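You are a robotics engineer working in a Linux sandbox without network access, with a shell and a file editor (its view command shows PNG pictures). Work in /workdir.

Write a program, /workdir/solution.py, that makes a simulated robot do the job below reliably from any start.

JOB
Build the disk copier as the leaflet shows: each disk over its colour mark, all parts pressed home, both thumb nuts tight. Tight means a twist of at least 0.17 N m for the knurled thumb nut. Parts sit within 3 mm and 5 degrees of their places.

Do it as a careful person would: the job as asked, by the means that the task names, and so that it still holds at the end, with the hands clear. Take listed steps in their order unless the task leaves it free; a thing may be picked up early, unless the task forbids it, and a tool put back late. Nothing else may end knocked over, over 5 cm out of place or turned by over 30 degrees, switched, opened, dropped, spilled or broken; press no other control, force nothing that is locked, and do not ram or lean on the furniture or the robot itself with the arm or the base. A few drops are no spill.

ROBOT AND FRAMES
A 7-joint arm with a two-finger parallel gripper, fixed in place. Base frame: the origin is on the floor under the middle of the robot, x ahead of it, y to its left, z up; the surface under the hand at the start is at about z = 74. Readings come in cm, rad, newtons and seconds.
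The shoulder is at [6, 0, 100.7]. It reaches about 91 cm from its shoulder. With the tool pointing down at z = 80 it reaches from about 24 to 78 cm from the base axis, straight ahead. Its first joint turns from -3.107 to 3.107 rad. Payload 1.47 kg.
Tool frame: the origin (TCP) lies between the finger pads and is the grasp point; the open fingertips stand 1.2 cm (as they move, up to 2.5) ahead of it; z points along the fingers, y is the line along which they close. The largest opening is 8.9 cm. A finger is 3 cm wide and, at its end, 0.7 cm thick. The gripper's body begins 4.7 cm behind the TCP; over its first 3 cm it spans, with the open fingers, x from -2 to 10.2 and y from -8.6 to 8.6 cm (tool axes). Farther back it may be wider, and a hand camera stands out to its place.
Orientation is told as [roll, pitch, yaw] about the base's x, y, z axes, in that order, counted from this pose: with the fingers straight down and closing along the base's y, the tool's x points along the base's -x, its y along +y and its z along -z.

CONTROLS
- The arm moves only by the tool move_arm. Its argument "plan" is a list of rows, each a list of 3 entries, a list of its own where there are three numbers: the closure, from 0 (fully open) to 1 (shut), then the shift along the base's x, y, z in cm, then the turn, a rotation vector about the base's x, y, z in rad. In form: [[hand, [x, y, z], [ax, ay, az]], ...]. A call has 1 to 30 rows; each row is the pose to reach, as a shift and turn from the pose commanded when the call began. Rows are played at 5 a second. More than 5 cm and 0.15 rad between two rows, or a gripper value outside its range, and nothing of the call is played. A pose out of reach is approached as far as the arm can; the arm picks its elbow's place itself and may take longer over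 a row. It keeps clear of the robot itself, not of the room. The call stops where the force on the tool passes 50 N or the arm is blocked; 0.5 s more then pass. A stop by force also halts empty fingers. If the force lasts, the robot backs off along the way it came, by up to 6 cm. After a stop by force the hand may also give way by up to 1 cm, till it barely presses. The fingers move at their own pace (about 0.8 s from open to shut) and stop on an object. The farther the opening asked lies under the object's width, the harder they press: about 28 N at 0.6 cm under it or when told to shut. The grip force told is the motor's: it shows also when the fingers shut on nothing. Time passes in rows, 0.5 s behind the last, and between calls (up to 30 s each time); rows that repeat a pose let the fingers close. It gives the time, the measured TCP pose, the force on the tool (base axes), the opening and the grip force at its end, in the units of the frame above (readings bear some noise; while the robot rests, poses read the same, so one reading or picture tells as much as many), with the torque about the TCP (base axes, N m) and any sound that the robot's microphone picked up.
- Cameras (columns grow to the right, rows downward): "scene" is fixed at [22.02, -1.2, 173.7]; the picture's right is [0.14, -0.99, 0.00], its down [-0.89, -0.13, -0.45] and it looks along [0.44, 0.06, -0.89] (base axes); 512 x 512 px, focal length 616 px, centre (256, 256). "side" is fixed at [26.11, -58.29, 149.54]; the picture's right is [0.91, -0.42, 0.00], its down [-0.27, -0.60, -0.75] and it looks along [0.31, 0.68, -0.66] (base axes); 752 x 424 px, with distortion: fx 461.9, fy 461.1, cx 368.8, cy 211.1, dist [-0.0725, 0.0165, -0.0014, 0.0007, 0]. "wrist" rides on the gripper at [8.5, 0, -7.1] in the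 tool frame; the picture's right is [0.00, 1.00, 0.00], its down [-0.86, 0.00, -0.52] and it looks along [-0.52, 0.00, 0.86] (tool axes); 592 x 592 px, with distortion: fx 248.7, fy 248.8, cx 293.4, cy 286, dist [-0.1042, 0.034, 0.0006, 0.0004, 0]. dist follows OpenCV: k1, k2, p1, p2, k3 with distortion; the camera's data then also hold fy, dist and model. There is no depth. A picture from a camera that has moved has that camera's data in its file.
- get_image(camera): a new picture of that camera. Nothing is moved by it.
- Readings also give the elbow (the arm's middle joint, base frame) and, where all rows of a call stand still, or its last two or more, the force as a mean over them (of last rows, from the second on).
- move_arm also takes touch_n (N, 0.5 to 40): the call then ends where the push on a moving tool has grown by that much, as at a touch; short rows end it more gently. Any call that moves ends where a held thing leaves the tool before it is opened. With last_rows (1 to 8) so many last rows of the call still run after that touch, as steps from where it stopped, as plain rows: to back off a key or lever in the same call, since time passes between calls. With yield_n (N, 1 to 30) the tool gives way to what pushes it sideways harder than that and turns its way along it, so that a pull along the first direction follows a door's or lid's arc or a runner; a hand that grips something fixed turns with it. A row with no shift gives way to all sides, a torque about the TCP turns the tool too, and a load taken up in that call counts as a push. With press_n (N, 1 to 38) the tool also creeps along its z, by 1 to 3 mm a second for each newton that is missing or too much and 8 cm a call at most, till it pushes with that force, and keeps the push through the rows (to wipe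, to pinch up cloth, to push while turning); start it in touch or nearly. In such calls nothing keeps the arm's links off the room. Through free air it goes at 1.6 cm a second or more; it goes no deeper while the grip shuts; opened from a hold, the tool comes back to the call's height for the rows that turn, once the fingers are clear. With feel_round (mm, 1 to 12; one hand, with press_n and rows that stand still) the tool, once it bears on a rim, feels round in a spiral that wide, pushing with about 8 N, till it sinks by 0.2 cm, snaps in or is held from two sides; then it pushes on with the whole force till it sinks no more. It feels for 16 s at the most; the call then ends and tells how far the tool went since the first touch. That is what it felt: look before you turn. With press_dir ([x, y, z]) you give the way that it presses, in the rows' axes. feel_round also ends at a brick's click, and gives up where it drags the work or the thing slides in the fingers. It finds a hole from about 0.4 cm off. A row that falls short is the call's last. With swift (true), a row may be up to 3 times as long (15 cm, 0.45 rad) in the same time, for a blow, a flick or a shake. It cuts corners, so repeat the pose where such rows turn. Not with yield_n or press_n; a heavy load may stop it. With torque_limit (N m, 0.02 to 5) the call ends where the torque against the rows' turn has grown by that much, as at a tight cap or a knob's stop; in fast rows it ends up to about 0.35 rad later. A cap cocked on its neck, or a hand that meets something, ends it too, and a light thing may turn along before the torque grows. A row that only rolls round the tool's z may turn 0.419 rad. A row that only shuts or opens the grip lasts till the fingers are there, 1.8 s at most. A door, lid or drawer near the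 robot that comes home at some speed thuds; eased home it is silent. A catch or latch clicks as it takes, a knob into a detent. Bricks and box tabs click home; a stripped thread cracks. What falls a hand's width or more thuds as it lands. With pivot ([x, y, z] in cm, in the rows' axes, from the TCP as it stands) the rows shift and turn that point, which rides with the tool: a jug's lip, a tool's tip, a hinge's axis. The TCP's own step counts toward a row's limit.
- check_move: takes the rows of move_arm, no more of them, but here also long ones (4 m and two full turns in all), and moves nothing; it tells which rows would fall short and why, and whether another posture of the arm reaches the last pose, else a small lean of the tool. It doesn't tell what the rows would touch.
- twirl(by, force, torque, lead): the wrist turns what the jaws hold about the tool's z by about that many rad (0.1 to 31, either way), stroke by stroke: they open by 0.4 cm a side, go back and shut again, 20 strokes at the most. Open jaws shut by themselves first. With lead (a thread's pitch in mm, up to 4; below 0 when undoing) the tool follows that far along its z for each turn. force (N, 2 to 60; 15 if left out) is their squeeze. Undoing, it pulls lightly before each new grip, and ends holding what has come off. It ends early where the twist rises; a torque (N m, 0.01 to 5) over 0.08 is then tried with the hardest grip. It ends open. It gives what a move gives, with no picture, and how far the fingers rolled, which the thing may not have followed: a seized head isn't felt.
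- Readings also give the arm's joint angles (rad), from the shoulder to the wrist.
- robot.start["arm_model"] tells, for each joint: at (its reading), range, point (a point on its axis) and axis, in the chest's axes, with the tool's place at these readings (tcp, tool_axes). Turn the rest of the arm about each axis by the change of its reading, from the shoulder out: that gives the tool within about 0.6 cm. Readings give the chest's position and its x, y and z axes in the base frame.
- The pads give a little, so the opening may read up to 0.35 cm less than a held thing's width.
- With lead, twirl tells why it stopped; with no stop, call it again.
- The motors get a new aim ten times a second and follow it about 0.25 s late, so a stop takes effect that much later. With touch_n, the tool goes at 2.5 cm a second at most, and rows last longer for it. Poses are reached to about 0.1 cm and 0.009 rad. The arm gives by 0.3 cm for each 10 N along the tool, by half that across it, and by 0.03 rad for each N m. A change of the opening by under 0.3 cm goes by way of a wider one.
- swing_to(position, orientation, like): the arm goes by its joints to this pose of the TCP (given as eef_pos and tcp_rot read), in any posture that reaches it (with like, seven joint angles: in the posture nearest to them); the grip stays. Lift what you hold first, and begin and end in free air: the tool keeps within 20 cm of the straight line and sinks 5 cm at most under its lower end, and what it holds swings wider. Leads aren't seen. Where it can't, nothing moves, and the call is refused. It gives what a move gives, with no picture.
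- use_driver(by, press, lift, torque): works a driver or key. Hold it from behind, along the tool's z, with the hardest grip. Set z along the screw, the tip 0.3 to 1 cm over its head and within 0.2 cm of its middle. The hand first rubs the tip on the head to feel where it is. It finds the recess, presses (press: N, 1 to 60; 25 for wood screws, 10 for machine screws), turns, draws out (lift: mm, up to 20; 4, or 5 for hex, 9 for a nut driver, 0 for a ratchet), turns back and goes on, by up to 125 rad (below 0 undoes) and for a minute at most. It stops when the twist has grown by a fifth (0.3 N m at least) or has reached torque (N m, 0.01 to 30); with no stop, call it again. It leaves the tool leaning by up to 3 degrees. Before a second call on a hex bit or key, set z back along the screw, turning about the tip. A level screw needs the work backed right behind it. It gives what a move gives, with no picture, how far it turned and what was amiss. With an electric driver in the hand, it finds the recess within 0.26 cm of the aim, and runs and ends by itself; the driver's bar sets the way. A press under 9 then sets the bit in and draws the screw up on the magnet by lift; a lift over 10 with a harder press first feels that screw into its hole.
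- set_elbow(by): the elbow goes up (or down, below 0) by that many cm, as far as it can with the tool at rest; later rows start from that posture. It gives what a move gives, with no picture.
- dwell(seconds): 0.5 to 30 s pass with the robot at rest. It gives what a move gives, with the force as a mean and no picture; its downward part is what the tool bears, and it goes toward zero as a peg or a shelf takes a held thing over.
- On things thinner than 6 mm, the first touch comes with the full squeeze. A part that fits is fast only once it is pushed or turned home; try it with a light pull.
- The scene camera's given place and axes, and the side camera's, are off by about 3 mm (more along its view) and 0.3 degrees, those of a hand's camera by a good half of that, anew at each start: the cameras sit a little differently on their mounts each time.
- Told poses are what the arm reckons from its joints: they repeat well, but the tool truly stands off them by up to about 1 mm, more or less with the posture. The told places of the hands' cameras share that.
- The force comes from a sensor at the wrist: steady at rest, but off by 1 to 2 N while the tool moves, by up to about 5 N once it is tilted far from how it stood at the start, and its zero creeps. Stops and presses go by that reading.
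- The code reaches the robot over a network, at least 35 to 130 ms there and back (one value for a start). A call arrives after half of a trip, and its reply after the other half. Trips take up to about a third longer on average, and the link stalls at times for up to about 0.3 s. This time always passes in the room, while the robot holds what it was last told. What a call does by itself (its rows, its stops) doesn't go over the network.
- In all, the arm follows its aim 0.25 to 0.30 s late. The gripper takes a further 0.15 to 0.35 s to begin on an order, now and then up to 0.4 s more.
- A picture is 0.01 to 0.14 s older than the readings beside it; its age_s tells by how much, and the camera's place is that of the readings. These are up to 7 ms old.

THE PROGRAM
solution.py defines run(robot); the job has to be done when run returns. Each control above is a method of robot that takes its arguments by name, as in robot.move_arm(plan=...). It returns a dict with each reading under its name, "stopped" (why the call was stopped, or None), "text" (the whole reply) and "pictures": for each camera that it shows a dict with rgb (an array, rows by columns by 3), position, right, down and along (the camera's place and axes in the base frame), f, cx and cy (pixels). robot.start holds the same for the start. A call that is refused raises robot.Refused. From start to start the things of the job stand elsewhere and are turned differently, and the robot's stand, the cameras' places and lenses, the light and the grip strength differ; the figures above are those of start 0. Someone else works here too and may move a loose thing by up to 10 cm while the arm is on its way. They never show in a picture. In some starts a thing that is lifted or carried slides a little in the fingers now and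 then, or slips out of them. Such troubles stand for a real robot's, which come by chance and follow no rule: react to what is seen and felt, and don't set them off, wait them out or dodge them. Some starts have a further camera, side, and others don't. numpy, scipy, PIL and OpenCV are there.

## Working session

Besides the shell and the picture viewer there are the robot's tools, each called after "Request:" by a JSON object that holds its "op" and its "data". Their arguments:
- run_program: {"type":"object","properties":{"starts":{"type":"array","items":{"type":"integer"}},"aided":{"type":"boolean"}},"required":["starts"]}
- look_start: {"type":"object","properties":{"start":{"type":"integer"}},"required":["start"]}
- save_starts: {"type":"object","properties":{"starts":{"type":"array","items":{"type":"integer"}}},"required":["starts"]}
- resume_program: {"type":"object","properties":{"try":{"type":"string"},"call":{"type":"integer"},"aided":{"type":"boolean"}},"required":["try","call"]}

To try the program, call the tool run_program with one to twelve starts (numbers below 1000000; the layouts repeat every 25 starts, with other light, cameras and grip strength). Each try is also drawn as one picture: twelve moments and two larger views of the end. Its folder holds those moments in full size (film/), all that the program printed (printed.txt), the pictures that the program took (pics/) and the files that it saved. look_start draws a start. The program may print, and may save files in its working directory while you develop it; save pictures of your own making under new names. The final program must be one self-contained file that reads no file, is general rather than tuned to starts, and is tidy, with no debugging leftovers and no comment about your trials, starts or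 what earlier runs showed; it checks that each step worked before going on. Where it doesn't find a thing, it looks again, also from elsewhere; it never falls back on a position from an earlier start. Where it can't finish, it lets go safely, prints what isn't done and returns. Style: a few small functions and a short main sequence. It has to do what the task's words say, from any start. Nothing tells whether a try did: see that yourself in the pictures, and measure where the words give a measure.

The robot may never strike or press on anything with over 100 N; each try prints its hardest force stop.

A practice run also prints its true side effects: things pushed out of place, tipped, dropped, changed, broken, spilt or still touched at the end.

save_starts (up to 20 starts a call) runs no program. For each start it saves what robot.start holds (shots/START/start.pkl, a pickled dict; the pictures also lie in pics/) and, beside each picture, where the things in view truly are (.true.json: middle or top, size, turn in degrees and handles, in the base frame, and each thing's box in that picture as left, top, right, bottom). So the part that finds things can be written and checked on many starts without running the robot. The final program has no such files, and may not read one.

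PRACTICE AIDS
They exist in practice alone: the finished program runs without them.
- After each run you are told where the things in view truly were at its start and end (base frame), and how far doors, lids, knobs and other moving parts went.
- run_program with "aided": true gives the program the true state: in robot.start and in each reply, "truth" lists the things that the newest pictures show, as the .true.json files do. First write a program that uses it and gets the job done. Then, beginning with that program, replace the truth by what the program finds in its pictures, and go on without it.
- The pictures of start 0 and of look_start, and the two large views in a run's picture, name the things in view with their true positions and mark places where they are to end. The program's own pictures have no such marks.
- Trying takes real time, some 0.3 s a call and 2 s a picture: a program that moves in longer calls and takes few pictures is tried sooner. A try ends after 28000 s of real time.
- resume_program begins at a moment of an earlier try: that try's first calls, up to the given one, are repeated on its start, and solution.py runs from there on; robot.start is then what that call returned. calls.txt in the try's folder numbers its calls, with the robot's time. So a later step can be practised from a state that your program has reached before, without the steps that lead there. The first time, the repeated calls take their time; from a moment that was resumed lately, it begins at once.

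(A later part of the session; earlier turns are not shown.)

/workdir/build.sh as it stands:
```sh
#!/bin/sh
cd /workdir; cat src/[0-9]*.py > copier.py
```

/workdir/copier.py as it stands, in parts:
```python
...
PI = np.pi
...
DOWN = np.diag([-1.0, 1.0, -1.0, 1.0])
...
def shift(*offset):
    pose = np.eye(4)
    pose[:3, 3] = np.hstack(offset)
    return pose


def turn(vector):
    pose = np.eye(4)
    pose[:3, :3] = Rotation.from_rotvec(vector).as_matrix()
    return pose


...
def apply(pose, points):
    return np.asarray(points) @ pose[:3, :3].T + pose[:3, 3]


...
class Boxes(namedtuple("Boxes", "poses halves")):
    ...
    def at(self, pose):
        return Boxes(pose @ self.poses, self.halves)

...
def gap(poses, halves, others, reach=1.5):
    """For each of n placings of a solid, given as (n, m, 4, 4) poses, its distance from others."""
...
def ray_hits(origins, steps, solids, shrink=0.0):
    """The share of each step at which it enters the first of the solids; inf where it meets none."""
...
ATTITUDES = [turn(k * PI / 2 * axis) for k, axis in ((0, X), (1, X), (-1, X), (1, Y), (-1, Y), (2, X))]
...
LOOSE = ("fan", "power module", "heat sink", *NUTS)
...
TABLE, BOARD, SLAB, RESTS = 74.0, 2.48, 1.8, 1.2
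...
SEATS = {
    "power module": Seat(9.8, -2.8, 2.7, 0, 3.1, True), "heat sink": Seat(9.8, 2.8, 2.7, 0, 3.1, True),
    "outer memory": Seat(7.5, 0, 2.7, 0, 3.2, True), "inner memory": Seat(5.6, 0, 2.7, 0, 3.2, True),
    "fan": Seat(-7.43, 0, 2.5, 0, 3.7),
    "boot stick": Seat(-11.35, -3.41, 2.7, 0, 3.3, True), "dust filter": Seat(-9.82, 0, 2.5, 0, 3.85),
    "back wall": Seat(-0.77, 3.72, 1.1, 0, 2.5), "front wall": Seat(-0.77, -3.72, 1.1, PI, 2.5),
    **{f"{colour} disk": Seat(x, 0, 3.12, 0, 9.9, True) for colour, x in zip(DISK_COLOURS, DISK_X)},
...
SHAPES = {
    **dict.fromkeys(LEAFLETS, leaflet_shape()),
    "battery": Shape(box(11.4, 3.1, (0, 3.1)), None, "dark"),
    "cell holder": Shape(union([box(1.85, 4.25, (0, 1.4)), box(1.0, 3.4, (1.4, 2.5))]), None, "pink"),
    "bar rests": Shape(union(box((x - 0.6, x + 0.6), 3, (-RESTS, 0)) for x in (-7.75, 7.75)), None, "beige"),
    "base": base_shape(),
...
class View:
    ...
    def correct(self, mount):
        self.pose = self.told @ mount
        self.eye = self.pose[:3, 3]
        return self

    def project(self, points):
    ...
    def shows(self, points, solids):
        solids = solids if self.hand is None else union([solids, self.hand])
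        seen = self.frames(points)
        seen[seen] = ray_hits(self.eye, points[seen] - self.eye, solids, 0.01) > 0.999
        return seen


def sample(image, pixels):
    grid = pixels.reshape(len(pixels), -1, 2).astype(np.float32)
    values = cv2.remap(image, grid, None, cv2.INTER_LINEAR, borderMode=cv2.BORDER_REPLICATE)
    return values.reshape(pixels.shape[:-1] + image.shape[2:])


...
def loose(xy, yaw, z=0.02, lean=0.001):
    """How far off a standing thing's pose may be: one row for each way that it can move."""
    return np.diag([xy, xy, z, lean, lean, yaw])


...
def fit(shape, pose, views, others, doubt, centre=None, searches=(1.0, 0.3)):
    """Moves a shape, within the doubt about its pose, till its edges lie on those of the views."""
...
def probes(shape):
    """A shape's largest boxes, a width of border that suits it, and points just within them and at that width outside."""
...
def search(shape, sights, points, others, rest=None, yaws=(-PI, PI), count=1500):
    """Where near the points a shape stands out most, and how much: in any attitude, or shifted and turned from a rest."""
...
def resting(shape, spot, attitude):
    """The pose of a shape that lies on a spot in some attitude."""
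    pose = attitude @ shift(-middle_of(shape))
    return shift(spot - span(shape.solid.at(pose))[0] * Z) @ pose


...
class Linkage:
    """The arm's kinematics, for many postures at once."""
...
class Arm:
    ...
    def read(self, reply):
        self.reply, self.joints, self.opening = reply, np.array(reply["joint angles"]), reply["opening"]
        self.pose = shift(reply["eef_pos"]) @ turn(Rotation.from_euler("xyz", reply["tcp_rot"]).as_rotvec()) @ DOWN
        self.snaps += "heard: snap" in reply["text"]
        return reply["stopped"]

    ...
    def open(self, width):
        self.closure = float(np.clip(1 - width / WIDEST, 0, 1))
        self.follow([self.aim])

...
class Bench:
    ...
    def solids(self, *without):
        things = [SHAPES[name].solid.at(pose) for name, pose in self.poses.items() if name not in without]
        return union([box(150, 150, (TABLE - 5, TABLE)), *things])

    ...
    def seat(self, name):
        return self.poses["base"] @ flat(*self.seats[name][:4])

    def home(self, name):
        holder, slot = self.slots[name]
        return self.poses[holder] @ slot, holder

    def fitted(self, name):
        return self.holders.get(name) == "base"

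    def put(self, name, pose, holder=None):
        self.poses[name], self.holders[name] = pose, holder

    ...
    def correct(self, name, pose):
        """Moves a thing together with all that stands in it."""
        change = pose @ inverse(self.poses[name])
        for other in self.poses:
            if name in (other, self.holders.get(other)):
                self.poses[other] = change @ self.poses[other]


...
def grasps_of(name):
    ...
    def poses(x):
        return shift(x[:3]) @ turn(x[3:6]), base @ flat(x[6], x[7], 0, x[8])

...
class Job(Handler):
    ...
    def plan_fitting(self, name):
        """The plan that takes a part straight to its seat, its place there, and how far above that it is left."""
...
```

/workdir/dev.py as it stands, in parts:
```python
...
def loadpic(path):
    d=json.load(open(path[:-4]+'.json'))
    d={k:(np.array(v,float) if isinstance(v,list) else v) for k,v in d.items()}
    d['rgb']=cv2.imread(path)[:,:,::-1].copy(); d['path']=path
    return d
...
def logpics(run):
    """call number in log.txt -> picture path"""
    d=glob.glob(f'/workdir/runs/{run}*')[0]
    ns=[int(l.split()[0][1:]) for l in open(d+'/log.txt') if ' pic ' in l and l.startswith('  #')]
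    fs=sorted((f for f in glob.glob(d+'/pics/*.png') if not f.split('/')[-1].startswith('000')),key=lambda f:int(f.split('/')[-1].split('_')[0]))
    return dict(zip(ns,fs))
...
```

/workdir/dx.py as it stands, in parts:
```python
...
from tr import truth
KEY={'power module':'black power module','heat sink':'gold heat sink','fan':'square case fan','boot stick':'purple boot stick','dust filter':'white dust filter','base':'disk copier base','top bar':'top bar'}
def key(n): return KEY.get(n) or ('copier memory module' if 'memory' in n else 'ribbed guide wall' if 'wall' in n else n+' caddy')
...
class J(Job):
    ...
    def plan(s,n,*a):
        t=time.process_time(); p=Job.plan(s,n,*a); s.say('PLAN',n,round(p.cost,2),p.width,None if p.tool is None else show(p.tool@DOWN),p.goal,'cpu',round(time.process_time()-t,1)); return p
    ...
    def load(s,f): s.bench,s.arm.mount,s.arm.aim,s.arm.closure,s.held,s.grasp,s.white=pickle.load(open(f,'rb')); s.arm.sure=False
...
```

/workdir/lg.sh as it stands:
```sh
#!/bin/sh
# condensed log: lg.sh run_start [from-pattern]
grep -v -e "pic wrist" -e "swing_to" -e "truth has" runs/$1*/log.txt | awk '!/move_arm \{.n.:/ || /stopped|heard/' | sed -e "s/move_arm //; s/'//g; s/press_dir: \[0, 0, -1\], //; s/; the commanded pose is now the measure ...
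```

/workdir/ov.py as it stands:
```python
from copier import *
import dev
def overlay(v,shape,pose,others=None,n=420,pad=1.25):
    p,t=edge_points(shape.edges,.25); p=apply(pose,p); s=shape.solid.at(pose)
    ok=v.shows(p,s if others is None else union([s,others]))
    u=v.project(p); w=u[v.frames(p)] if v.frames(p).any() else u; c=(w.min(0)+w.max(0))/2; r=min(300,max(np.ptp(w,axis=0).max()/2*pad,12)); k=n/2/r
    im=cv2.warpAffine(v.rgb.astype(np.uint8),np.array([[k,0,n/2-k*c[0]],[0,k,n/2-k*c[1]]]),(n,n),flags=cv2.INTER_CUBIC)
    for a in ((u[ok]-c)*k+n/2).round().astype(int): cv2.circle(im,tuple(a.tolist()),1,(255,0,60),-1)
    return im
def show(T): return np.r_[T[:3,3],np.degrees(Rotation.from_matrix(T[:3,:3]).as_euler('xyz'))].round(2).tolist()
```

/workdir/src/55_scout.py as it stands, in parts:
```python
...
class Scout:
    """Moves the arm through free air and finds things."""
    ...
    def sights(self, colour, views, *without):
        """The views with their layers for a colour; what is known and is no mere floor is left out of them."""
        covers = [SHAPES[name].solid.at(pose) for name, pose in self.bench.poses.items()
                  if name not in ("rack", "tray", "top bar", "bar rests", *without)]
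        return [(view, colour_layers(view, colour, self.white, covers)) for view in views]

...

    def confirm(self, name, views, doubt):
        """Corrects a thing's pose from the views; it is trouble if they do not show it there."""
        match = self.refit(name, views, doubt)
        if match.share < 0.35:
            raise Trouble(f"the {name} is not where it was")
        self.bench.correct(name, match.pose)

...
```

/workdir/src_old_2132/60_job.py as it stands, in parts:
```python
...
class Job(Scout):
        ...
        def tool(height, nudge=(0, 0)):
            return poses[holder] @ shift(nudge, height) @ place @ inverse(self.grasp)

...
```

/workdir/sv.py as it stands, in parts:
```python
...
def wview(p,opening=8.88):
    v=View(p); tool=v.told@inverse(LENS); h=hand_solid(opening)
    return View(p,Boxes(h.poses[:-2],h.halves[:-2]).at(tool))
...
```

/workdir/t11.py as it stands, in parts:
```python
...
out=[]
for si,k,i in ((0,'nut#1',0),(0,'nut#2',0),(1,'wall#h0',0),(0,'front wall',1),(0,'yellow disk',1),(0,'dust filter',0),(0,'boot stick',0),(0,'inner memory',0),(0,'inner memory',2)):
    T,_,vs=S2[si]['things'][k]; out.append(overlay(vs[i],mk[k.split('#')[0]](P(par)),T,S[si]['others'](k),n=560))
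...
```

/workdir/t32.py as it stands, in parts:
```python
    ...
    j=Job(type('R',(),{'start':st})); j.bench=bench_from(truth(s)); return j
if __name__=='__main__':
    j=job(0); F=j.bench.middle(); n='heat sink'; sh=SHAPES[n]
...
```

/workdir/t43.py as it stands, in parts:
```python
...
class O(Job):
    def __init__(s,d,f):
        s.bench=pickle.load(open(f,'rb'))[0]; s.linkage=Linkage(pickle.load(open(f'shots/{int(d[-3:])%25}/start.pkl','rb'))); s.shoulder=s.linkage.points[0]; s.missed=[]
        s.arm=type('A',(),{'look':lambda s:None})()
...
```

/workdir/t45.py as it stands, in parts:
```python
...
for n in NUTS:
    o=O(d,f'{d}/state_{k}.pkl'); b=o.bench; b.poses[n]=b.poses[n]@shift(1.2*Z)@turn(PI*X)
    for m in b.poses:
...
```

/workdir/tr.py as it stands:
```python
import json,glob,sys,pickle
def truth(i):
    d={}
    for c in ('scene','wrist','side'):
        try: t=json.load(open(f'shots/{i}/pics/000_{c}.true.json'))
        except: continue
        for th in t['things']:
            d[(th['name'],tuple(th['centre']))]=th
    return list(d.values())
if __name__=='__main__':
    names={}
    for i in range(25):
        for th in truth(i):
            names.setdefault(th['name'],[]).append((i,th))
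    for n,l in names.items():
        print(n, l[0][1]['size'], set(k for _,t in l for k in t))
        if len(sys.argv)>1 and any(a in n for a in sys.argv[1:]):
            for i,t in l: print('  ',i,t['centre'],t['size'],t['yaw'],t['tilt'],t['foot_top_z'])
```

```bash
cd /workdir && ./lg.sh 023_start348 | awk '/STEP left nut/,/XXX/' | sed -e 's/ M \[[^]]*\]//; s/ J \[[^]]*\]//' | cut -c1-170 | grep -v "touch_n: 6,n: 3\|refit tray\|refit rack\|refit base" | head -100; grep "locate.*nut" runs/023_start348/log.txt | cut -c1-150
```

```text
STEP left nut call 439
PLAN left nut inf 0 None None cpu 0.0
ASIDE left nut
PLAN left nut inf 0 None None cpu 17.4
PLAN left nut 4.51 2.4 [2.07,0.0,0.37,0.0,82.5,0.0] 69 cpu 0.3
refit left nut [-0.0,-0.02,0.01,-0.37,-0.0,0.0] 0.86 60
refit left nut [0.0,0.06,-0.03,0.01,0.0,0.0] 0.85 58
refit left nut [0.0,-0.01,0.01,-0.08,-0.0,0.0] 0.82 118
  #446 {touch_n: 6,n: 5,d: [-0.03,-0.05,-2.61]} [44.84,-30.28,77.19] F [-0.3,-0.1,-0.2] o 3.23 0.0
inhand same [0.92,0.92,0.94] 
  #451 {touch_n: 3,n: 11,d: [0.0,0.0,-2.2]} [45.06,-18.09,77.21] F [-0.9,0.4,-0.2] o 2.21 28.0 row 9: touch the 
refit left nut [-0.0,-0.01,0.03,-0.15,-0.0,-0.0] 0.95 58
PLAN left nut inf 0 None None cpu 0.0
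ASIDE left nut
PLAN left nut 11.24 2.4 [1.68,0.0,2.56,-0.0,-22.5,180.0] 40 cpu 18.6
refit left nut [-0.0,0.02,0.02,-0.3,-0.0,-0.0] 0.75 60
refit left nut [-0.0,-0.02,0.05,0.14,-0.0,0.0] 0.88 58
refit left nut [-0.0,0.0,-0.01,0.02,-0.0,0.0] 0.78 118
  #466 {touch_n: 6,n: 4,d: [-0.02,0.04,-1.43]} [45.12,-15.83,76.74] F [-0.3,-0.4,-0.5] o 3.23 0.0
inhand same [0.93,0.93,0.95] 
  #471 {touch_n: 3,n: 11,d: [0.0,0.0,-2.2]} [60.09,-35.25,78.68] F [-0.4,0.0,0.2] o 2.21 27.4 row 7: touch the 
refit left nut [0.08,-0.02,-0.0,0.0,-0.0,0.0] 0.94 62
PLAN left nut 1.97 2.4 [0.0,0.0,2.75,0.0,0.0,-165.0] 5 cpu 0.1
refit left nut [0.0,0.02,-0.0,-0.0,-0.0,-0.01] 0.9 61
refit left nut [-0.02,-0.01,-0.0,0.0,-0.0,0.01] 0.87 61
refit left nut [0.01,0.0,-0.0,-0.0,-0.0,0.01] 0.88 122
  #481 {touch_n: 6,n: 5,d: [-0.01,0.01,-2.06]} [60.45,-33.7,78.52] F [-0.4,-0.3,-0.7] o 3.23 0.1
inhand same [0.8,0.8,0.84] 
inhand same [0.69,0.76,0.86] 
  #491 {touch_n: 4,n: 13,d: [-0.0,-0.0,-1.5]} [57.89,2.11,92.04] F [-0.4,0.0,2.1] o 2.37 27.5
  #492 {touch_n: 6,n: 13,d: [0.0,0.0,1.5]} [57.84,2.1,93.47] F [-0.6,-0.2,-0.9] o 2.37 28.0
inhand same [0.87,0.86,0.85] 
  #497 {touch_n: 3,n: 11,d: [0.0,0.0,-2.2]} [60.48,-33.7,78.54] F [-0.7,-0.1,0.2] o 2.37 27.8 row 9: touch the 
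PLAN left nut inf 0 None None cpu 0.0
ASIDE left nut
PLAN left nut inf 0 None None cpu 0.4
PLAN left nut 11.03 2.4 [1.32,0.76,-1.55,180.0,-60.0,30.0] 59 cpu 10.5
refit left nut [-0.03,0.03,0.0,0.0,-0.0,0.02] 0.89 62
refit left nut [0.06,0.02,0.0,0.0,0.0,-0.0] 0.8 60
refit left nut [-0.01,-0.0,0.0,0.0,-0.0,-0.0] 0.78 122
slide -0.18
inhand [-0.16,-0.09,-0.0,0.0,0.0,-0.0] [0.2,0.77,0.79] TAKEN
  #515 {touch_n: 3,n: 11,d: [-0.0,0.0,-2.02]} [45.07,-20.16,76.92] F [-0.4,-0.2,-0.1] o 2.27 27.7 row 8: touch the 
refit left nut [0.07,-0.12,-0.24,0.21,0.12,0.0] 0.83 61
PLAN left nut inf 0 None None cpu 0.0
ASIDE left nut
PLAN left nut 11.0 2.4 [1.61,0.93,2.24,0.0,67.5,30.0] 61 cpu 17.1
refit left nut [-0.01,0.01,0.27,0.08,0.04,0.0] 0.91 61
refit left nut [-0.02,0.02,0.07,0.06,0.03,0.0] 0.8 60
refit left nut [-0.0,-0.01,-0.05,0.09,0.05,0.0] 0.8 121
  #525 {touch_n: 6,n: 5,d: [0.02,0.02,-2.74]} [44.93,-16.18,77.05] F [-0.7,0.0,-0.4] o 3.17 0.0
inhand same [0.83,0.85,0.88] 
  #531 {touch_n: 3,n: 11,d: [0.0,0.0,-2.2]} [44.11,-19.54,76.38] F [-0.5,-0.6,0.5] o 2.21 28.0 row 8: touch the 
refit left nut [0.01,-0.01,-0.0,-0.0,-0.0,0.09] 0.9 61
PLAN left nut 1.97 2.4 [0.0,0.0,2.75,0.0,0.0,165.0] 0 cpu 0.1
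refit left nut [0.01,-0.04,-0.0,-0.0,-0.0,-0.01] 0.89 61
refit left nut [-0.05,-0.01,0.0,-0.0,0.0,0.02] 0.86 61
refit left nut [0.01,0.0,0.0,-0.0,0.0,0.01] 0.84 122
  #542 {touch_n: 6,n: 5,d: [0.03,0.03,-2.05]} [45.04,-17.86,76.74] F [-0.7,0.0,-0.6] o 3.23 0.0
inhand same [0.83,0.83,0.89] 
inhand same [0.76,0.82,0.87] 
  #552 {touch_n: 4,n: 13,d: [-0.0,-0.0,-1.5]} [57.85,2.19,92.51] F [-1.0,0.1,-0.6] o 2.21 27.9 row 8: touch the 
  #554 {touch_n: 3,n: 10,d: [0.0,0.0,0.8]} [57.84,2.06,92.47] F [-1.1,-0.1,-0.9] o 2.21 27.8 row 4: touch the 
  #561 {touch_n: 6,n: 6,d: [0.0,0.0,-3.0]} [57.86,2.07,92.39] F [-0.7,-0.1,-0.1] o 3.23 0.1
  #562 twirl {by: 25.132741228718345,lead: 0.8,torque: 0.22} [57.86,2.09,92.21] F [-0.8,0.0,-0.8] o 3.55 0.1 fingers rolled: 19.722 strokes: 7
  #569 {touch_n: 6,n: 6,d: [0.0,0.0,-3.0]} [57.83,2.15,92.16] F [-0.8,-0.1,-0.3] o 3.17 0.0
  #570 twirl {by: 12.566370614359172,lead: 0.8,torque: 0.22} [57.83,2.07,92.03] F [-0.8,-0.1,-0.5] o 3.68 0.0 fingers rolled: 12.566 strokes: 5
  #576 {touch_n: 6,n: 6,d: [0.0,0.0,-3.0]} [57.81,2.1,92.17] F [-1.0,0.0,-0.1] o 3.2 0.1
  #577 twirl {by: 12.566370614359172,lead: 0.8,torque: 0.22} [57.84,2.17,92.15] F [-0.9,0.3,-0.4] o 3.65 0.1 fingers rolled: 2.985 strokes: 3 stopped: the twist at the wr
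  #578 twirl {by: 2.0,lead: 0.8,torque: 0.3} [57.85,2.13,92.15] F [-0.8,0.0,-0.5] o 3.44 0.1 fingers rolled: 0.017 strokes: 2 stopped: the twist at the wrist rose to the 
PROUD?
refit left nut [0.0,-0.03,0.02,0.01,-0.01,0.0] 0.9 62
STEP right nut call 581
PLAN right nut inf 0 None None cpu 0.0
ASIDE right nut
PLAN right nut 11.55 2.4 [1.98,0.0,1.96,0.0,67.5,0.0] 90 cpu 8.5
refit right nut [-0.0,-0.02,0.07,-0.15,0.0,-0.0] 0.89 60
refit right nut [0.0,0.03,-0.04,0.04,-0.0,0.0] 0.86 58
refit right nut [0.0,-0.01,0.03,0.01,-0.0,0.0] 0.85 118
  #588 {touch_n: 6,n: 5,d: [0.02,-0.02,-2.53]} [62.65,-43.15,77.14] F [-0.7,0.3,-0.7] o 3.17 0.1
inhand same [0.86,0.94,0.95] 
  #594 {touch_n: 3,n: 11,d: [0.0,0.0,-2.2]} [45.36,-11.89,76.34] F [-0.2,-0.2,0.7] o 2.21 27.9 row 7: touch the 
refit right nut [-0.01,-0.06,-0.0,0.0,-0.0,0.1] 0.86 61
PLAN right nut 1.96 2.4 [0.0,0.0,2.75,0.0,0.0,30.0] 4 cpu 0.1
refit right nut [-0.07,-0.01,-0.0,-0.0,0.0,-0.0] 0.88 61
refit right nut [0.07,0.05,0.0,-0.0,0.0,-0.02] 0.92 61
refit right nut [-0.01,-0.01,0.0,-0.0,0.0,-0.02] 0.81 122
  #604 {touch_n: 6,n: 5,d: [0.04,-0.05,-2.05]} [45.34,-9.94,76.73] F [-0.5,0.1,-0.4] o 3.23 0.0
inhand same [0.79,0.81,0.87] 
inhand same [0.83,0.83,0.89] 
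  #612 {touch_n: 4,n: 13,d: [-0.0,-0.0,-1.5]} [57.59,-21.93,92.53] F [-0.8,-0.1,-0.1] o 2.37 27.7 row 9: touch the 
  #614 {touch_n: 3,n: 10,d: [0.0,0.0,0.8]} [57.64,-21.83,92.49] F [-0.9,0.3,-0.5] o 2.37 27.7 row 4: touch the 
  #621 {touch_n: 6,n: 6,d: [0.0,0.0,-3.0]} [57.59,-21.88,92.4] F [-0.8,0.0,-0.5] o 3.17 0.0
  #622 twirl {by: 25.132741228718345,lead: 0.8,torque: 0.22} [57.61,-21.9,92.19] F [-0.6,0.2,-0.4] o 3.44 0.1 fingers rolled: 20.246 strokes: 7
  #631 {touch_n: 6,n: 6,d: [0.0,0.0,-3.0]} [57.65,-21.88,92.21] F [-0.6,0.1,-0.3] o 3.17 0.0
  #632 twirl {by: 12.566370614359172,lead: 0.8,torque: 0.22} [57.64,-21.9,92.08] F [-0.5,0.5,-0.2] o 3.55 0.0 fingers rolled: 12.566 strokes: 5
  #641 {touch_n: 6,n: 6,d: [0.0,0.0,-3.0]} [57.61,-21.85,92.23] F [-0.6,-0.1,-0.2] o 3.23 0.0
  #642 twirl {by: 12.566370614359172,lead: 0.8,torque: 0.22} [57.62,-21.87,92.21] F [0.0,0.0,-0.3] o 3.44 0.0 fingers rolled: 2.601 strokes: 3 stopped: the twist at the w
  #643 twirl {by: 2.0,lead: 0.8,torque: 0.3} [57.58,-21.82,92.2] F [-0.2,0.0,-0.4] o 3.44 0.0 fingers rolled: 0.017 strokes: 2 stopped: the twist at the wrist rose to the
PROUD?
locate left nut [46.8 -4.5 75. ] 4 1.34 [46.86, -4.43, 75.11, 174.48, 90.0, 93.31] cpu 23.5
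locate left nut [ 45.  -30.   75.1] 4 2.06 [44.5, -30.18, 75.1, -81.93, -90.0, -102.45] cpu 22.8
locate right nut [ 62.2 -44.3  75. ] 4 2.03 [61.95, -45.06, 75.11, 178.44, -90.0, 72.04] cpu 22.1
```

```bash
cd /workdir && cat > t46.py <<'EOF'
"""offline: can fallen parts be taken to seat or home?"""
from dx import *
import pickle,sys,time,warnings; warnings.simplefilter('ignore')
class O(Job):
    def __init__(s,d,f):
        s.bench=pickle.load(open(f,'rb'))[0]; s.linkage=Linkage(pickle.load(open(f'shots/{int(d[-3:])%25}/start.pkl','rb'))); s.shoulder=s.linkage.points[0]; s.missed=[]
        s.arm=type('A',(),{'look':lambda s:None})()
    def pick(s,n,p): s.n=n; print('      ',n,round(p.cost,1),show(p.tool@DOWN),end=' -> ')
    def set_down(s,pose,h=None): s.bench.put(s.n,pose,h); print(show(pose),h)
    def sight(s,*a): pass
def state(r,n):
    d=f'runs/{r}'; k=[l.split()[-1] for l in open(d+'/log.txt') if l.startswith('STEP '+n)][0]; return O(d,f'{d}/state_{k}.pkl')
def drop(o,n,rng,atts):
    b=o.bench; home=b.poses[n][:3,3]; obs=b.solids(n)
    for _ in range(3000):
        xy=home[:2]+rng.normal(size=2)*9; A=turn(rng.uniform(-PI,PI)*Z)@ATTITUDES[rng.choice(atts)]
        z=TABLE+30-ray_hits(np.r_[xy,TABLE+30][None],-Z,obs)[0]
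        if z>TABLE+2: continue
        p=resting(SHAPES[n],np.r_[xy,z],A); s=SHAPES[n].solid.at(shift(0.05*Z)@p)
        if gap(s.poses[None],s.halves,obs)[0]>0: return p
if __name__=='__main__':
  rng=np.random.default_rng(1)
  for n,atts in (('yellow disk',[3,4]),('inner memory',[3,4]),('dust filter',[3,4]),('boot stick',[3,4]),('front wall',[1,2]),('fan',[3,4])):
    for r in sys.argv[1:]:
      for t in range(3):
        o=state(r,n); p=drop(o,n,rng,atts); o.bench.put(n,p); t0=time.time()
        a=o.plan_fitting(n)[0]
        h=np.inf
        if n in o.bench.slots:
            hp=o.bench.home(n)[0]; goals=np.array([hp@k for k in SHAPES[n].alike]); h=o.plan(n,grasps_of(n),goals,np.zeros(len(goals)),3).cost
        print(n,r,show(p),'seat',round(a.cost,1),'home',round(h,1),round(time.time()-t0),flush=True)
EOF
python t46.py 023_start327 023_start346
```

```text
yellow disk 023_start327 [58.7, 1.51, 76.26, -102.52, -90.0, 0.0] seat 14.5 home 14.1 5
yellow disk 023_start327 [74.46, -14.37, 74.47, -119.26, 90.0, 0.0] seat inf home inf 4
yellow disk 023_start327 [62.29, 5.9, 76.26, -24.76, -90.0, 0.0] seat inf home 10.9 4
yellow disk 023_start346 [78.33, 43.42, 74.47, 140.5, 90.0, 0.0] seat inf home inf 4
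yellow disk 023_start346 [59.35, 16.87, 76.27, -66.91, -90.0, 0.0] seat 12.4 home 9.5 4
yellow disk 023_start346 [63.44, 17.38, 76.27, -170.89, 90.0, 0.0] seat inf home inf 4
inner memory 023_start327 [71.86, -27.38, 75.94, 107.57, 90.0, 0.0] seat inf home inf 2
inner memory 023_start327 [70.17, -34.1, 75.94, 1.37, -90.0, 0.0] seat inf home inf 2
inner memory 023_start327 [69.41, -49.88, 74.14, 169.78, -90.0, 0.0] seat inf home inf 2
inner memory 023_start346 [58.87, -18.65, 75.94, 104.66, 90.0, 0.0] seat inf home inf 2
inner memory 023_start346 [72.99, -22.98, 75.94, 70.74, 90.0, 0.0] seat inf home inf 2
inner memory 023_start346 [63.01, -26.2, 75.94, -49.43, -90.0, 0.0] seat inf home inf 2
dust filter 023_start327 [48.93, 20.76, 74.23, -46.13, -90.0, 0.0] seat inf home inf 4
dust filter 023_start327 [26.63, 16.74, 74.23, 99.9, 90.0, 0.0] seat inf home inf 4
dust filter 023_start327 [63.7, 28.39, 74.23, -36.66, 90.0, 0.0] seat inf home inf 3
dust filter 023_start346 [39.84, 10.0, 74.23, -13.31, 90.0, 0.0] seat inf home inf 3
dust filter 023_start346 [41.81, 14.46, 74.23, -163.49, 90.0, 0.0] seat inf home inf 4
dust filter 023_start346 [41.15, 5.56, 74.23, 157.95, -90.0, 0.0] seat inf home inf 5
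boot stick 023_start327 [42.5, -26.49, 74.39, 84.84, 90.0, 0.0] seat 10.7 home 10.6 2
boot stick 023_start327 [41.0, -24.95, 74.39, -25.39, -90.0, 0.0] seat inf home inf 2
boot stick 023_start327 [54.08, -31.16, 76.19, 41.16, 90.0, 0.0] seat inf home inf 2
boot stick 023_start346 [44.09, -12.59, 74.39, 30.73, 90.0, 0.0] seat inf home inf 2
boot stick 023_start346 [45.81, -21.18, 74.39, -66.0, -90.0, 0.0] seat inf home 12.1 2
boot stick 023_start346 [46.83, -13.03, 74.39, 146.52, 90.0, 0.0] seat 14.8 home inf 2
front wall 023_start327 [49.46, 2.58, 76.39, 90.0, 0.0, 153.65] seat inf home inf 1
front wall 023_start327 [56.18, 18.7, 76.4, 90.0, 0.0, 18.11] seat inf home inf 1
front wall 023_start327 [60.34, 24.3, 74.2, -90.0, 0.0, -27.19] seat inf home inf 1
front wall 023_start346 [51.37, 22.29, 76.0, -90.0, 0.0, -159.89] seat inf home inf 1
front wall 023_start346 [52.53, 23.07, 76.4, 90.0, 0.0, 43.32] seat inf home inf 1
front wall 023_start346 [35.91, 37.82, 74.6, 90.0, 0.0, 50.4] seat inf home inf 1
fan 023_start327 [33.61, -22.54, 74.75, 82.16, 90.0, 0.0] seat 16.0 home inf 2
fan 023_start327 [32.47, -27.35, 74.75, 83.81, 90.0, 0.0] seat 16.1 home inf 2
fan 023_start327 [47.45, -31.17, 74.75, 14.81, -90.0, 0.0] seat 15.7 home inf 2
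fan 023_start346 [37.07, 5.27, 74.75, -148.57, 90.0, 0.0] seat 8.8 home inf 2
fan 023_start346 [41.01, 0.54, 74.75, 117.22, 90.0, 0.0] seat 8.3 home inf 2
fan 023_start346 [45.56, 13.83, 74.75, 161.4, 90.0, 0.0] seat inf home inf 2
```

```bash
cd /workdir && ./lg.sh 020_start305 | awk '/#616/,/XXX/' | sed -e 's/ M \[[^]]*\]//; s/ J \[[^]]*\]//' | cut -c1-190 | grep -v "touch_n: 6,n: 3\|refit tray\|refit rack\|refit base" | head -50; sed -n 1,200p dev.py | grep -n "def " 
```

```text
  #616 {n: 14,d: [-16.44,-18.09,14.59]} [69.44,7.06,103.28] F [0.7,-1.3,0.5] o 0.0 20.6 row 7: the held thing left the tool
PRINT Trouble with the red disk: it slipped out of the fingers.
AGAIN red disk call 620
refit red disk [-0.22,-0.26,0.21,-1.04,-0.59,0.24] 0.4 875 T [10.69,17.63,-3.76] yaw 2.3 tilt 90
refit red disk [0.13,0.09,-0.73,1.2,-0.53,-0.35] 0.41 769 T [-5.87,-0.18,-0.1] yaw 1.8 tilt 90
locate left nut [ 70.6 -29.1  76.4] 4 2.17 [70.65,-29.02,75.79,-0.0,-0.0,-178.76] cpu 16.9
locate right nut [ 71.4 -15.4  76.4] 4 2.06 [71.46,-15.25,75.8,-0.0,0.0,-76.67] cpu 19.0
locate red disk [57.8 13.2 78.4] 4 1.11 [70.84,11.22,79.29,90.0,0.0,-87.17] T [-0.11,-0.04,0.01] yaw 0.2 tilt 90 cpu 13.5
locate red disk [60.8 14.4 80. ] 4 1.27 [70.83,11.23,79.3,90.0,0.01,-87.28] T [-0.11,-0.06,-0.0] yaw 0.3 tilt 90 cpu 8.4
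PLAN red disk inf 0 None None cpu 0.5
PRINT Trouble with the red disk: the fingers cannot get at the red disk.
AGAIN red disk call 746
refit red disk [-0.18,-0.07,0.17,-0.18,-0.65,0.23] 0.41 857 T [10.59,17.64,-3.72] yaw 2.2 tilt 90
refit red disk [0.16,0.04,-0.68,1.13,-0.8,-0.69] 0.42 770 T [-5.85,-0.14,-0.15] yaw 2.2 tilt 90
locate left nut [ 70.6 -29.1  76.4] 4 2.2 [70.65,-29.03,75.8,0.0,0.0,-178.03] cpu 14.0
locate right nut [ 71.2 -15.2  76.5] 4 2.29 [71.46,-15.26,75.8,0.0,-0.0,102.36] cpu 17.9
locate red disk [62.8  7.9 78.8] 4 1.15 [70.82,11.2,79.28,89.99,0.0,-87.6] T [-0.09,-0.06,0.02] yaw 0.6 tilt 90 cpu 13.3
locate red disk [58.2 13.6 78.4] 4 1.17 [70.82,11.22,79.29,90.0,0.0,-87.2] T [-0.09,-0.04,0.01] yaw 0.2 tilt 90 cpu 10.8
locate red disk [64.9 13.  79.9] 4 0.86 [70.94,11.53,81.15,95.23,12.78,-86.76] T [-0.23,-0.42,-1.34] yaw -0.2 tilt 90 cpu 7.9
locate red disk [59.3  9.7 80. ] 4 0.67 [63.22,10.07,75.8,0.0,-0.0,67.68] T [1.78,0.83,-2.23] yaw 25.3 tilt 90 cpu 9.0
locate red disk [75.8  8.5 80.6] 4 0.91 [60.46,9.83,79.1,71.31,13.79,92.48] T [-0.87,0.39,-1.59] yaw 0.5 tilt 90 cpu 10.5
locate red disk [68.2 11.  81.5] 4 0.9 [69.02,9.41,77.86,-37.2,18.93,91.33] T [-0.52,0.09,-2.88] yaw 1.7 tilt 90 cpu 13.9
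PRINT Trouble with the red disk: the red disk was not found.
AGAIN red disk call 1037
refit red disk [-0.21,-0.13,0.2,0.51,-0.8,-0.27] 0.41 852 T [10.72,17.62,-3.76] yaw 2.7 tilt 90
refit red disk [0.03,0.08,-0.69,1.16,-0.21,-1.13] 0.42 787 T [-5.89,-0.24,-0.14] yaw 2.6 tilt 90
locate left nut [ 70.5 -29.1  76.5] 4 2.22 [70.66,-29.01,75.79,0.0,0.0,-178.23] cpu 19.1
locate right nut [ 71.5 -15.3  76.4] 4 2.15 [71.45,-15.28,75.8,0.0,-0.0,-78.72] cpu 16.0
locate red disk [63.1  8.4 79.7] 4 1.1 [70.82,11.17,79.32,90.0,-0.09,-87.55] T [-0.09,-0.03,-0.02] yaw 0.5 tilt 90 cpu 11.9
locate red disk [57.5 12.6 79.3] 4 0.95 [60.48,10.69,79.31,-90.0,0.01,-87.29] T [-1.21,-0.07,-0.01] yaw 0.3 tilt 90 cpu 11.4
locate red disk [66.6 11.7 80. ] 4 0.75 [68.78,10.15,85.22,-133.4,-21.11,92.74] T [0.45,-0.47,-2.24] yaw 0.3 tilt 90 cpu 15.1
locate red disk [64.1 13.9 79.4] 4 1.19 [70.78,11.17,79.33,89.76,0.14,-87.52] T [-0.05,-0.02,-0.06] yaw 0.5 tilt 90 cpu 14.0
locate red disk [61.4 14.1 80.2] 4 1.22 [70.82,11.21,79.3,90.0,0.01,-87.29] T [-0.09,-0.04,-0.0] yaw 0.3 tilt 90 cpu 13.2
locate red disk [59.9 10.1 80.7] 4 1.14 [70.82,11.21,79.3,90.0,-0.0,-87.42] T [-0.09,-0.05,0.0] yaw 0.4 tilt 90 cpu 11.1
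PRINT Trouble with the red disk: the red disk was not found.
PRINT Stopped,since the red disk could not be fitted. Not done: red disk,orange disk,yellow disk,green disk,blue disk,white disk,top bar,left nut,right nut.
cpu 597 MB 492
6:def loadpic(path):
11:def axes(p):
13:def KD(p): return np.array([[p['f'],0,p['cx']],[0,p.get('fy',p['f']),p['cy']],[0,0,1]]),np.array(p.get('dist',np.zeros(5)),float)
14:def proj(p,X):
19:def ray(p,uv):
23:def onz(p,uv,z):
25:def tri(ps,uvs):
30:def rect(p,o,ex,ey,xr,yr,s):
36:def ticks(im,xr,yr,s,step=1):
45:def save(name,im): cv2.imwrite('/workdir/v/'+name+'.png',np.ascontiguousarray(im[:,:,::-1]))
46:def grid(ims,n):
51:def pics(run,cam='wrist'): return [loadpic(f) for f in sorted(glob.glob(f'/workdir/runs/{run}*/pics/*_{cam}.png'))]
52:def logpics(run):
58:def sheet(run,ns,n=3,crop=(120,470,120,470),k=1.7,name='a'):
```

```bash
cd /workdir && cat sv.py; sed -n 1,10p dev.py; sed -n 50,70p dev.py; cat t27.py | head -40; ls runs/023_start326/pics | head -4; ls runs/023_start326/pics | wc -l; head -c 700 runs/023_start326/pics/$(ls runs/023_start326/pics | grep json | sed -n 5p)
```

```text
"""survey data set"""
from tw import *
from tr import truth
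import dev
STARTS=[102,131,158,111,138,165,116,142,103,130,162,123]
def wview(p,opening=8.88):
    v=View(p); tool=v.told@inverse(LENS); h=hand_solid(opening)
    return View(p,Boxes(h.poses[:-2],h.halves[:-2]).at(tool))
def views(s,run='018'): return [wview(p) for p in dev.pics(f'{run}_start{s}')[1:]]
import pickle,glob
class Off(Scout):
    def __init__(s,run):
        s.d=glob.glob(f'/workdir/runs/{run}')[0]; s.looks=pickle.load(open(s.d+'/looks.pkl','rb')); s.held=None
        n,spot,ks,poses,fx,s.mount,s.white,r=s.looks[0]
        s.all=[wview(p).correct(s.mount) for p in dev.pics(run)]; s.views=s.all[1:min(ks)]
        s.bench=Bench(); s.at(0)
        s.T=truth(int(s.d.split('start')[1])%25)
    def at(s,i):
        n,spot,ks,poses,fx,_,_,r=s.looks[i]; s.bench.poses=dict(poses); s.bench.poses.setdefault('bar rests',poses['top bar']); return n,spot,[s.all[k] for k in ks],r
"""dev helpers: pictures, projection, triangulation"""
import numpy as np, cv2, json, glob
from scipy.spatial.transform import Rotation as Rot
from scipy.optimize import least_squares
np.set_printoptions(precision=3,suppress=True,linewidth=160)
def loadpic(path):
    d=json.load(open(path[:-4]+'.json'))
    d={k:(np.array(v,float) if isinstance(v,list) else v) for k,v in d.items()}
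    d['rgb']=cv2.imread(path)[:,:,::-1].copy(); d['path']=path
    return d
    return np.vstack([np.hstack(ims[i:i+n]) for i in range(0,len(ims),n)])
def pics(run,cam='wrist'): return [loadpic(f) for f in sorted(glob.glob(f'/workdir/runs/{run}*/pics/*_{cam}.png'))]
def logpics(run):
    """call number in log.txt -> picture path"""
    d=glob.glob(f'/workdir/runs/{run}*')[0]
    ns=[int(l.split()[0][1:]) for l in open(d+'/log.txt') if ' pic ' in l and l.startswith('  #')]
    fs=sorted((f for f in glob.glob(d+'/pics/*.png') if not f.split('/')[-1].startswith('000')),key=lambda f:int(f.split('/')[-1].split('_')[0]))
    return dict(zip(ns,fs))
def sheet(run,ns,n=3,crop=(120,470,120,470),k=1.7,name='a'):
    L=logpics(run); out=[]
    for i in ns:
        im=cv2.resize(loadpic(L[i])['rgb'][crop[0]:crop[1],crop[2]:crop[3]],None,fx=k,fy=k,interpolation=cv2.INTER_CUBIC)
        cv2.putText(im,str(i),(4,18),0,.6,(255,255,0),2); out.append(im)
    save(name,grid(out,n))
from sv import *
import sys,time
from ov import show
import dx,copier
def tr(o,n,pose):
    o.R=type('R',(),{'truth':o.T}); return dx.J.true(o,n,pose)
for s in sys.argv[2:]:
    o=Off(f'{sys.argv[1]}_start{s}'); print('==',s); t=time.time()
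    o.find_others(("battery","cell holder"),o.views); F=o.bench.middle()
    print({n:show(inverse(F)@o.bench.poses[n]) for n in ("battery","cell holder") if n in o.bench.poses},round(time.time()-t,1))
    closes={tuple(l[2]):l[1] for l in o.looks}
    missing=["fan","power module","heat sink",*NUTS]; loc=copier.locate
    def l2(shape,*a):
        r=loc(shape,*a); n=[k for k in SHAPES if SHAPES[k] is shape][0]; print('     ',n,round(r[0],2),show(r[1]),*tr(o,n,r[1])); return r
    copier.locate=l2; barred=[]
    while missing and len(barred)<3:
        t=time.time(); spot=o.guess(missing[0],o.views,barred); ks=min(closes,key=lambda k:np.linalg.norm(closes[k]-spot)); d=np.linalg.norm(closes[ks]-spot)
        print('  ',missing[0],spot.round(1),'close looks',round(d,1),round(time.time()-t,1))
        alike=[name for name in missing if SHAPES[name].colour == SHAPES[missing[0]].colour and name != NUTS[NUTS[0] in missing]]
        f=o.identify(alike,spot,[o.all[k] for k in ks] if d<5 else o.views[7:])
        if f: o.bench.put(*f); missing.remove(f[0])
        else: barred.append(box(1.5,1.5,5).at(shift(spot)))
    copier.locate=loc
000_scene.json
000_scene.png
000_side.json
000_side.png
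548
{"position": [47.61, -38.39, 112.02], "right": [-0.8287, 0.5597, 0.005], "down": [0.481, 0.7077, 0.5174], "along": [0.2861, 0.4312, -0.8557], "f": 248.7, "cx": 293.4, "cy": 286.0, "fy": 248.8, "dist": [-0.1042, 0.034, 0.0006, 0.0004, 0], "model": "radial", "age_s": 0.076}
```

```bash
cd /workdir && python - <<'EOF'
p='src/55_scout.py'; s=open(p).read()
s=s.replace('''    def confirm(self, name, views, doubt):''','''    def tint(self, name, pose, views):
        """How much of a part's colour the views show where it would be in sight at a pose."""
        points, others = apply(pose, probes(SHAPES[name])[2]), self.bench.solids(name)
        seen = np.concatenate([sample(layers, view.project(points))[view.shows(points, others), 0]
                               for view, layers in self.sights(SHAPES[name].colour, views, *self.bench.poses)])
        return seen.sum() / (len(seen) + 3)

    def confirm(self, name, views, doubt):''')
open(p,'w').write(s)
EOF
./build.sh; cat > t47.py <<'EOF'
"""tint and edge share for present / absent parts, on look_again views"""
from sv import *
import sys,re
for r in sys.argv[1:]:
    d=f'runs/{r}'; L=dev.logpics(r); log=open(d+'/log.txt').read().split('\n')
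    for i,l in enumerate(log):
        if not l.startswith('AGAIN'): continue
        k=int(l.split()[-1]); what=l[6:l.index(' call')]
        o=Scout.__new__(Scout); o.bench,mount,_,_,_,_,o.white=pickle.load(open(f'{d}/state_{k}.pkl','rb')); o.held=None
        op=[float(re.search(r' o ([\d.]+)',x).group(1)) for x in log[:i] if ' o ' in x and x.startswith('  #')][-1]
        groups=[[]]
        for x in log[i+1:]:
            if ' pic ' in x: groups[-1].append(int(x.split()[0][1:]))
            elif x.startswith('refit') and groups[-1]: groups.append([])
            if x.startswith('locate') or x.startswith('PLAN'): break
        V=[[wview(dev.loadpic(L[n]),op).correct(mount) for n in g] for g in groups[:3] if g]
        print('==',r,what,[len(v) for v in V])
        b=o.bench
        for where,views in zip(('seat','home'),V[1:] if what not in LOOSE else V[1:2]):
            out=[]
            for n in SEATS:
                if where=='home' and n not in b.slots: continue
                pose=b.seat(n) if where=='seat' else b.home(n)[0]
                if np.linalg.norm((pose-(b.seat(what) if where=='seat' else b.home(what)[0]))[:3,3])>13: continue
                there=b.fitted(n) if where=='seat' else b.holders.get(n)==b.slots[n][0]
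                if not there and n!=what and where=='seat' and n not in list(SEATS)[list(SEATS).index(what):][:3]: continue
                m=fit(SHAPES[n],pose,views,b.solids(n),loose(0.15,0.02,0.4,0.02))
                out.append(f"{'+' if there else '?' if n==what else '-'}{n}:{m.share:.2f}/{o.tint(n,m.pose,views):.2f}")
            print('  ',where,' '.join(out),flush=True)
EOF
python t47.py 023_start326 023_start346 023_start333 023_start343 020_start311 020_start316 020_start305 2>&1 | cut -c1-520
```

```text
== 023_start326 orange disk [6, 4, 4]
   seat +outer memory:0.67/0.12 +inner memory:0.67/0.12 +fan:0.57/0.82 +boot stick:0.63/0.90 +dust filter:0.78/0.41 +back wall:0.65/0.50 +front wall:0.65/0.54 +red disk:0.75/0.44 ?orange disk:0.41/0.00 -yellow disk:0.38/0.02 -green disk:0.34/0.01
   home -back wall:0.18/0.00 -red disk:0.24/0.00 ?orange disk:0.43/0.38 +yellow disk:0.69/0.65 +green disk:0.71/0.63 +blue disk:0.83/0.64 +white disk:0.54/0.38
== 023_start326 orange disk [6, 4, 4]
   seat +outer memory:0.65/0.14 +inner memory:0.62/0.14 +fan:0.56/0.84 +boot stick:0.67/0.87 +dust filter:0.76/0.36 +back wall:0.63/0.49 +front wall:0.62/0.56 +red disk:0.73/0.45 ?orange disk:0.41/0.00 -yellow disk:0.35/0.02 -green disk:0.36/0.01
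   home -back wall:0.19/0.01 -red disk:0.24/0.00 ?orange disk:0.45/0.38 +yellow disk:0.69/0.64 +green disk:0.72/0.63 +blue disk:0.85/0.64 +white disk:0.54/0.37
== 023_start326 left nut [6, 4, 4]
   seat +dust filter:0.79/0.40 +top bar:0.81/0.91 ?left nut:0.17/0.00
== 023_start346 blue disk [6, 4, 4]
   seat +power module:0.81/0.64 +heat sink:0.84/0.90 +outer memory:0.71/0.20 +inner memory:0.73/0.30 +fan:0.67/0.84 +dust filter:0.81/0.36 +back wall:0.66/0.55 +front wall:0.65/0.56 +red disk:0.84/0.68 +orange disk:0.74/0.48 +yellow disk:0.70/0.47 +green disk:0.79/0.48 ?blue disk:0.45/0.01 -white disk:0.41/0.01 -top bar:0.26/0.23
   home -back wall:0.10/0.00 -red disk:0.30/0.00 -orange disk:0.35/0.00 -yellow disk:0.28/0.00 -green disk:0.34/0.00 ?blue disk:0.45/0.53 +white disk:0.50/0.63
== 023_start346 top bar [6, 4, 4]
   seat +red disk:0.82/0.42 +orange disk:0.70/0.58 +yellow disk:0.70/0.58 +green disk:0.71/0.68 +blue disk:0.72/0.75 +white disk:0.77/0.48 ?top bar:0.31/0.26 -left nut:0.21/0.00 -right nut:0.18/0.00
   home ?top bar:0.25/0.77
== 023_start333 back wall [6, 4, 4]
   seat +power module:0.78/0.60 +heat sink:0.76/0.85 +outer memory:0.69/0.28 +inner memory:0.72/0.23 +fan:0.65/0.80 +boot stick:0.77/0.68 +dust filter:0.86/0.65 ?back wall:0.28/0.26 -front wall:0.33/0.21 -red disk:0.34/0.00
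   home -dust filter:0.36/0.06 +back wall:0.71/0.46 +front wall:0.67/0.57 +red disk:0.74/0.55 +orange disk:0.79/0.57 +yellow disk:0.73/0.49 +green disk:0.79/0.52 +blue disk:0.78/0.66 +white disk:0.78/0.45
== 023_start343 top bar [6, 4, 4]
   seat +red disk:0.80/0.44 +orange disk:0.76/0.59 +yellow disk:0.72/0.59 +green disk:0.78/0.67 +blue disk:0.72/0.76 +white disk:0.74/0.46 ?top bar:0.24/0.28 -left nut:0.21/0.00 -right nut:0.20/0.00
   home ?top bar:0.28/0.81
== 020_start311 power module [6, 4, 4]
   seat ?power module:0.37/0.60 -heat sink:0.30/0.00 -outer memory:0.50/0.15
== 020_start311 yellow disk [6, 4, 4]
   seat +power module:0.73/0.57 +heat sink:0.80/0.88 +outer memory:0.68/0.32 +inner memory:0.61/0.25 +fan:0.62/0.78 +boot stick:0.73/0.82 +dust filter:0.75/0.56 +back wall:0.67/0.55 +front wall:0.65/0.58 +red disk:0.76/0.48 +orange disk:0.79/0.41 ?yellow disk:0.47/0.00 -green disk:0.39/0.00 -blue disk:0.43/0.01
   home -back wall:0.10/0.00 -red disk:0.31/0.00 -orange disk:0.38/0.00 ?yellow disk:0.44/0.48 +green disk:0.54/0.58 +blue disk:0.41/0.47 +white disk:0.48/0.61
== 020_start311 right nut [6, 4, 4]
   seat +top bar:0.78/0.90 ?right nut:0.21/0.00
== 020_start316 yellow disk [6, 4, 4]
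   seat +power module:0.73/0.59 +heat sink:0.82/0.87 +outer memory:0.68/0.23 +inner memory:0.64/0.29 +fan:0.66/0.61 +boot stick:0.75/0.78 +dust filter:0.77/0.48 +back wall:0.70/0.34 +front wall:0.76/0.65 +red disk:0.79/0.54 +orange disk:0.82/0.41 ?yellow disk:0.43/0.01 -green disk:0.42/0.01 -blue disk:0.45/0.03
   home -back wall:0.13/0.01 -red disk:0.36/0.00 -orange disk:0.28/0.00 ?yellow disk:0.49/0.47 +green disk:0.67/0.63 +blue disk:0.44/0.47 +white disk:0.56/0.65
== 020_start316 top bar [6, 4, 4]
   seat +red disk:0.82/0.63 +orange disk:0.73/0.73 +yellow disk:0.70/0.55 +green disk:0.74/0.61 +blue disk:0.72/0.63 +white disk:0.80/0.58 ?top bar:0.24/0.26 -left nut:0.25/0.00 -right nut:0.24/0.00
   home ?top bar:0.80/0.85
== 020_start316 left nut [6, 4, 4]
   seat +dust filter:0.84/0.47 +top bar:0.81/0.78 +left nut:0.89/0.93
== 020_start305 red disk [6, 4, 4]
   seat +outer memory:0.66/0.22 +inner memory:0.62/0.44 +fan:0.62/0.84 +boot stick:0.73/0.75 +dust filter:0.80/0.41 +back wall:0.71/0.55 +front wall:0.68/0.32 ?red disk:0.40/0.00 -orange disk:0.40/0.00 -yellow disk:0.39/0.00
   home -back wall:0.36/0.04 +red disk:0.80/0.48 +orange disk:0.83/0.69 +yellow disk:0.74/0.63 +green disk:0.79/0.51 +blue disk:0.81/0.59 +white disk:0.74/0.47
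== 020_start305 red disk [6, 4, 4]
   seat +outer memory:0.67/0.23 +inner memory:0.62/0.12 +fan:0.60/0.85 +boot stick:0.75/0.79 +dust filter:0.81/0.40 +back wall:0.71/0.54 +front wall:0.68/0.37 ?red disk:0.40/0.00 -orange disk:0.38/0.00 -yellow disk:0.37/0.00
   home -back wall:0.42/0.02 +red disk:0.81/0.49 +orange disk:0.84/0.70 +yellow disk:0.73/0.63 +green disk:0.78/0.54 +blue disk:0.80/0.59 +white disk:0.75/0.49
== 020_start305 red disk [6, 4, 4]
   seat +outer memory:0.69/0.24 +inner memory:0.63/0.09 +fan:0.63/0.82 +boot stick:0.73/0.81 +dust filter:0.80/0.42 +back wall:0.73/0.52 +front wall:0.68/0.37 ?red disk:0.41/0.00 -orange disk:0.44/0.00 -yellow disk:0.41/0.00
   home -back wall:0.32/0.06 ?red disk:0.42/0.27 +orange disk:0.81/0.65 +yellow disk:0.72/0.63 +green disk:0.74/0.47 +blue disk:0.76/0.53 +white disk:0.72/0.47
== 020_start305 red disk [6, 4, 4]
   seat +outer memory:0.67/0.23 +inner memory:0.64/0.09 +fan:0.63/0.80 +boot stick:0.73/0.79 +dust filter:0.81/0.43 +back wall:0.70/0.50 +front wall:0.67/0.35 ?red disk:0.40/0.00 -orange disk:0.43/0.00 -yellow disk:0.43/0.00
   home -back wall:0.30/0.05 ?red disk:0.39/0.15 +orange disk:0.82/0.69 +yellow disk:0.70/0.61 +green disk:0.77/0.51 +blue disk:0.78/0.56 +white disk:0.74/0.48
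== 020_start305 red disk [6, 4, 4]
   seat +outer memory:0.66/0.19 +inner memory:0.64/0.10 +fan:0.61/0.81 +boot stick:0.75/0.76 +dust filter:0.80/0.43 +back wall:0.71/0.52 +front wall:0.67/0.40 ?red disk:0.41/0.00 -orange disk:0.45/0.00 -yellow disk:0.44/0.00
   home -back wall:0.31/0.09 ?red disk:0.43/0.27 +orange disk:0.83/0.69 +yellow disk:0.70/0.62 +green disk:0.76/0.48 +blue disk:0.76/0.54 +white disk:0.74/0.51
```

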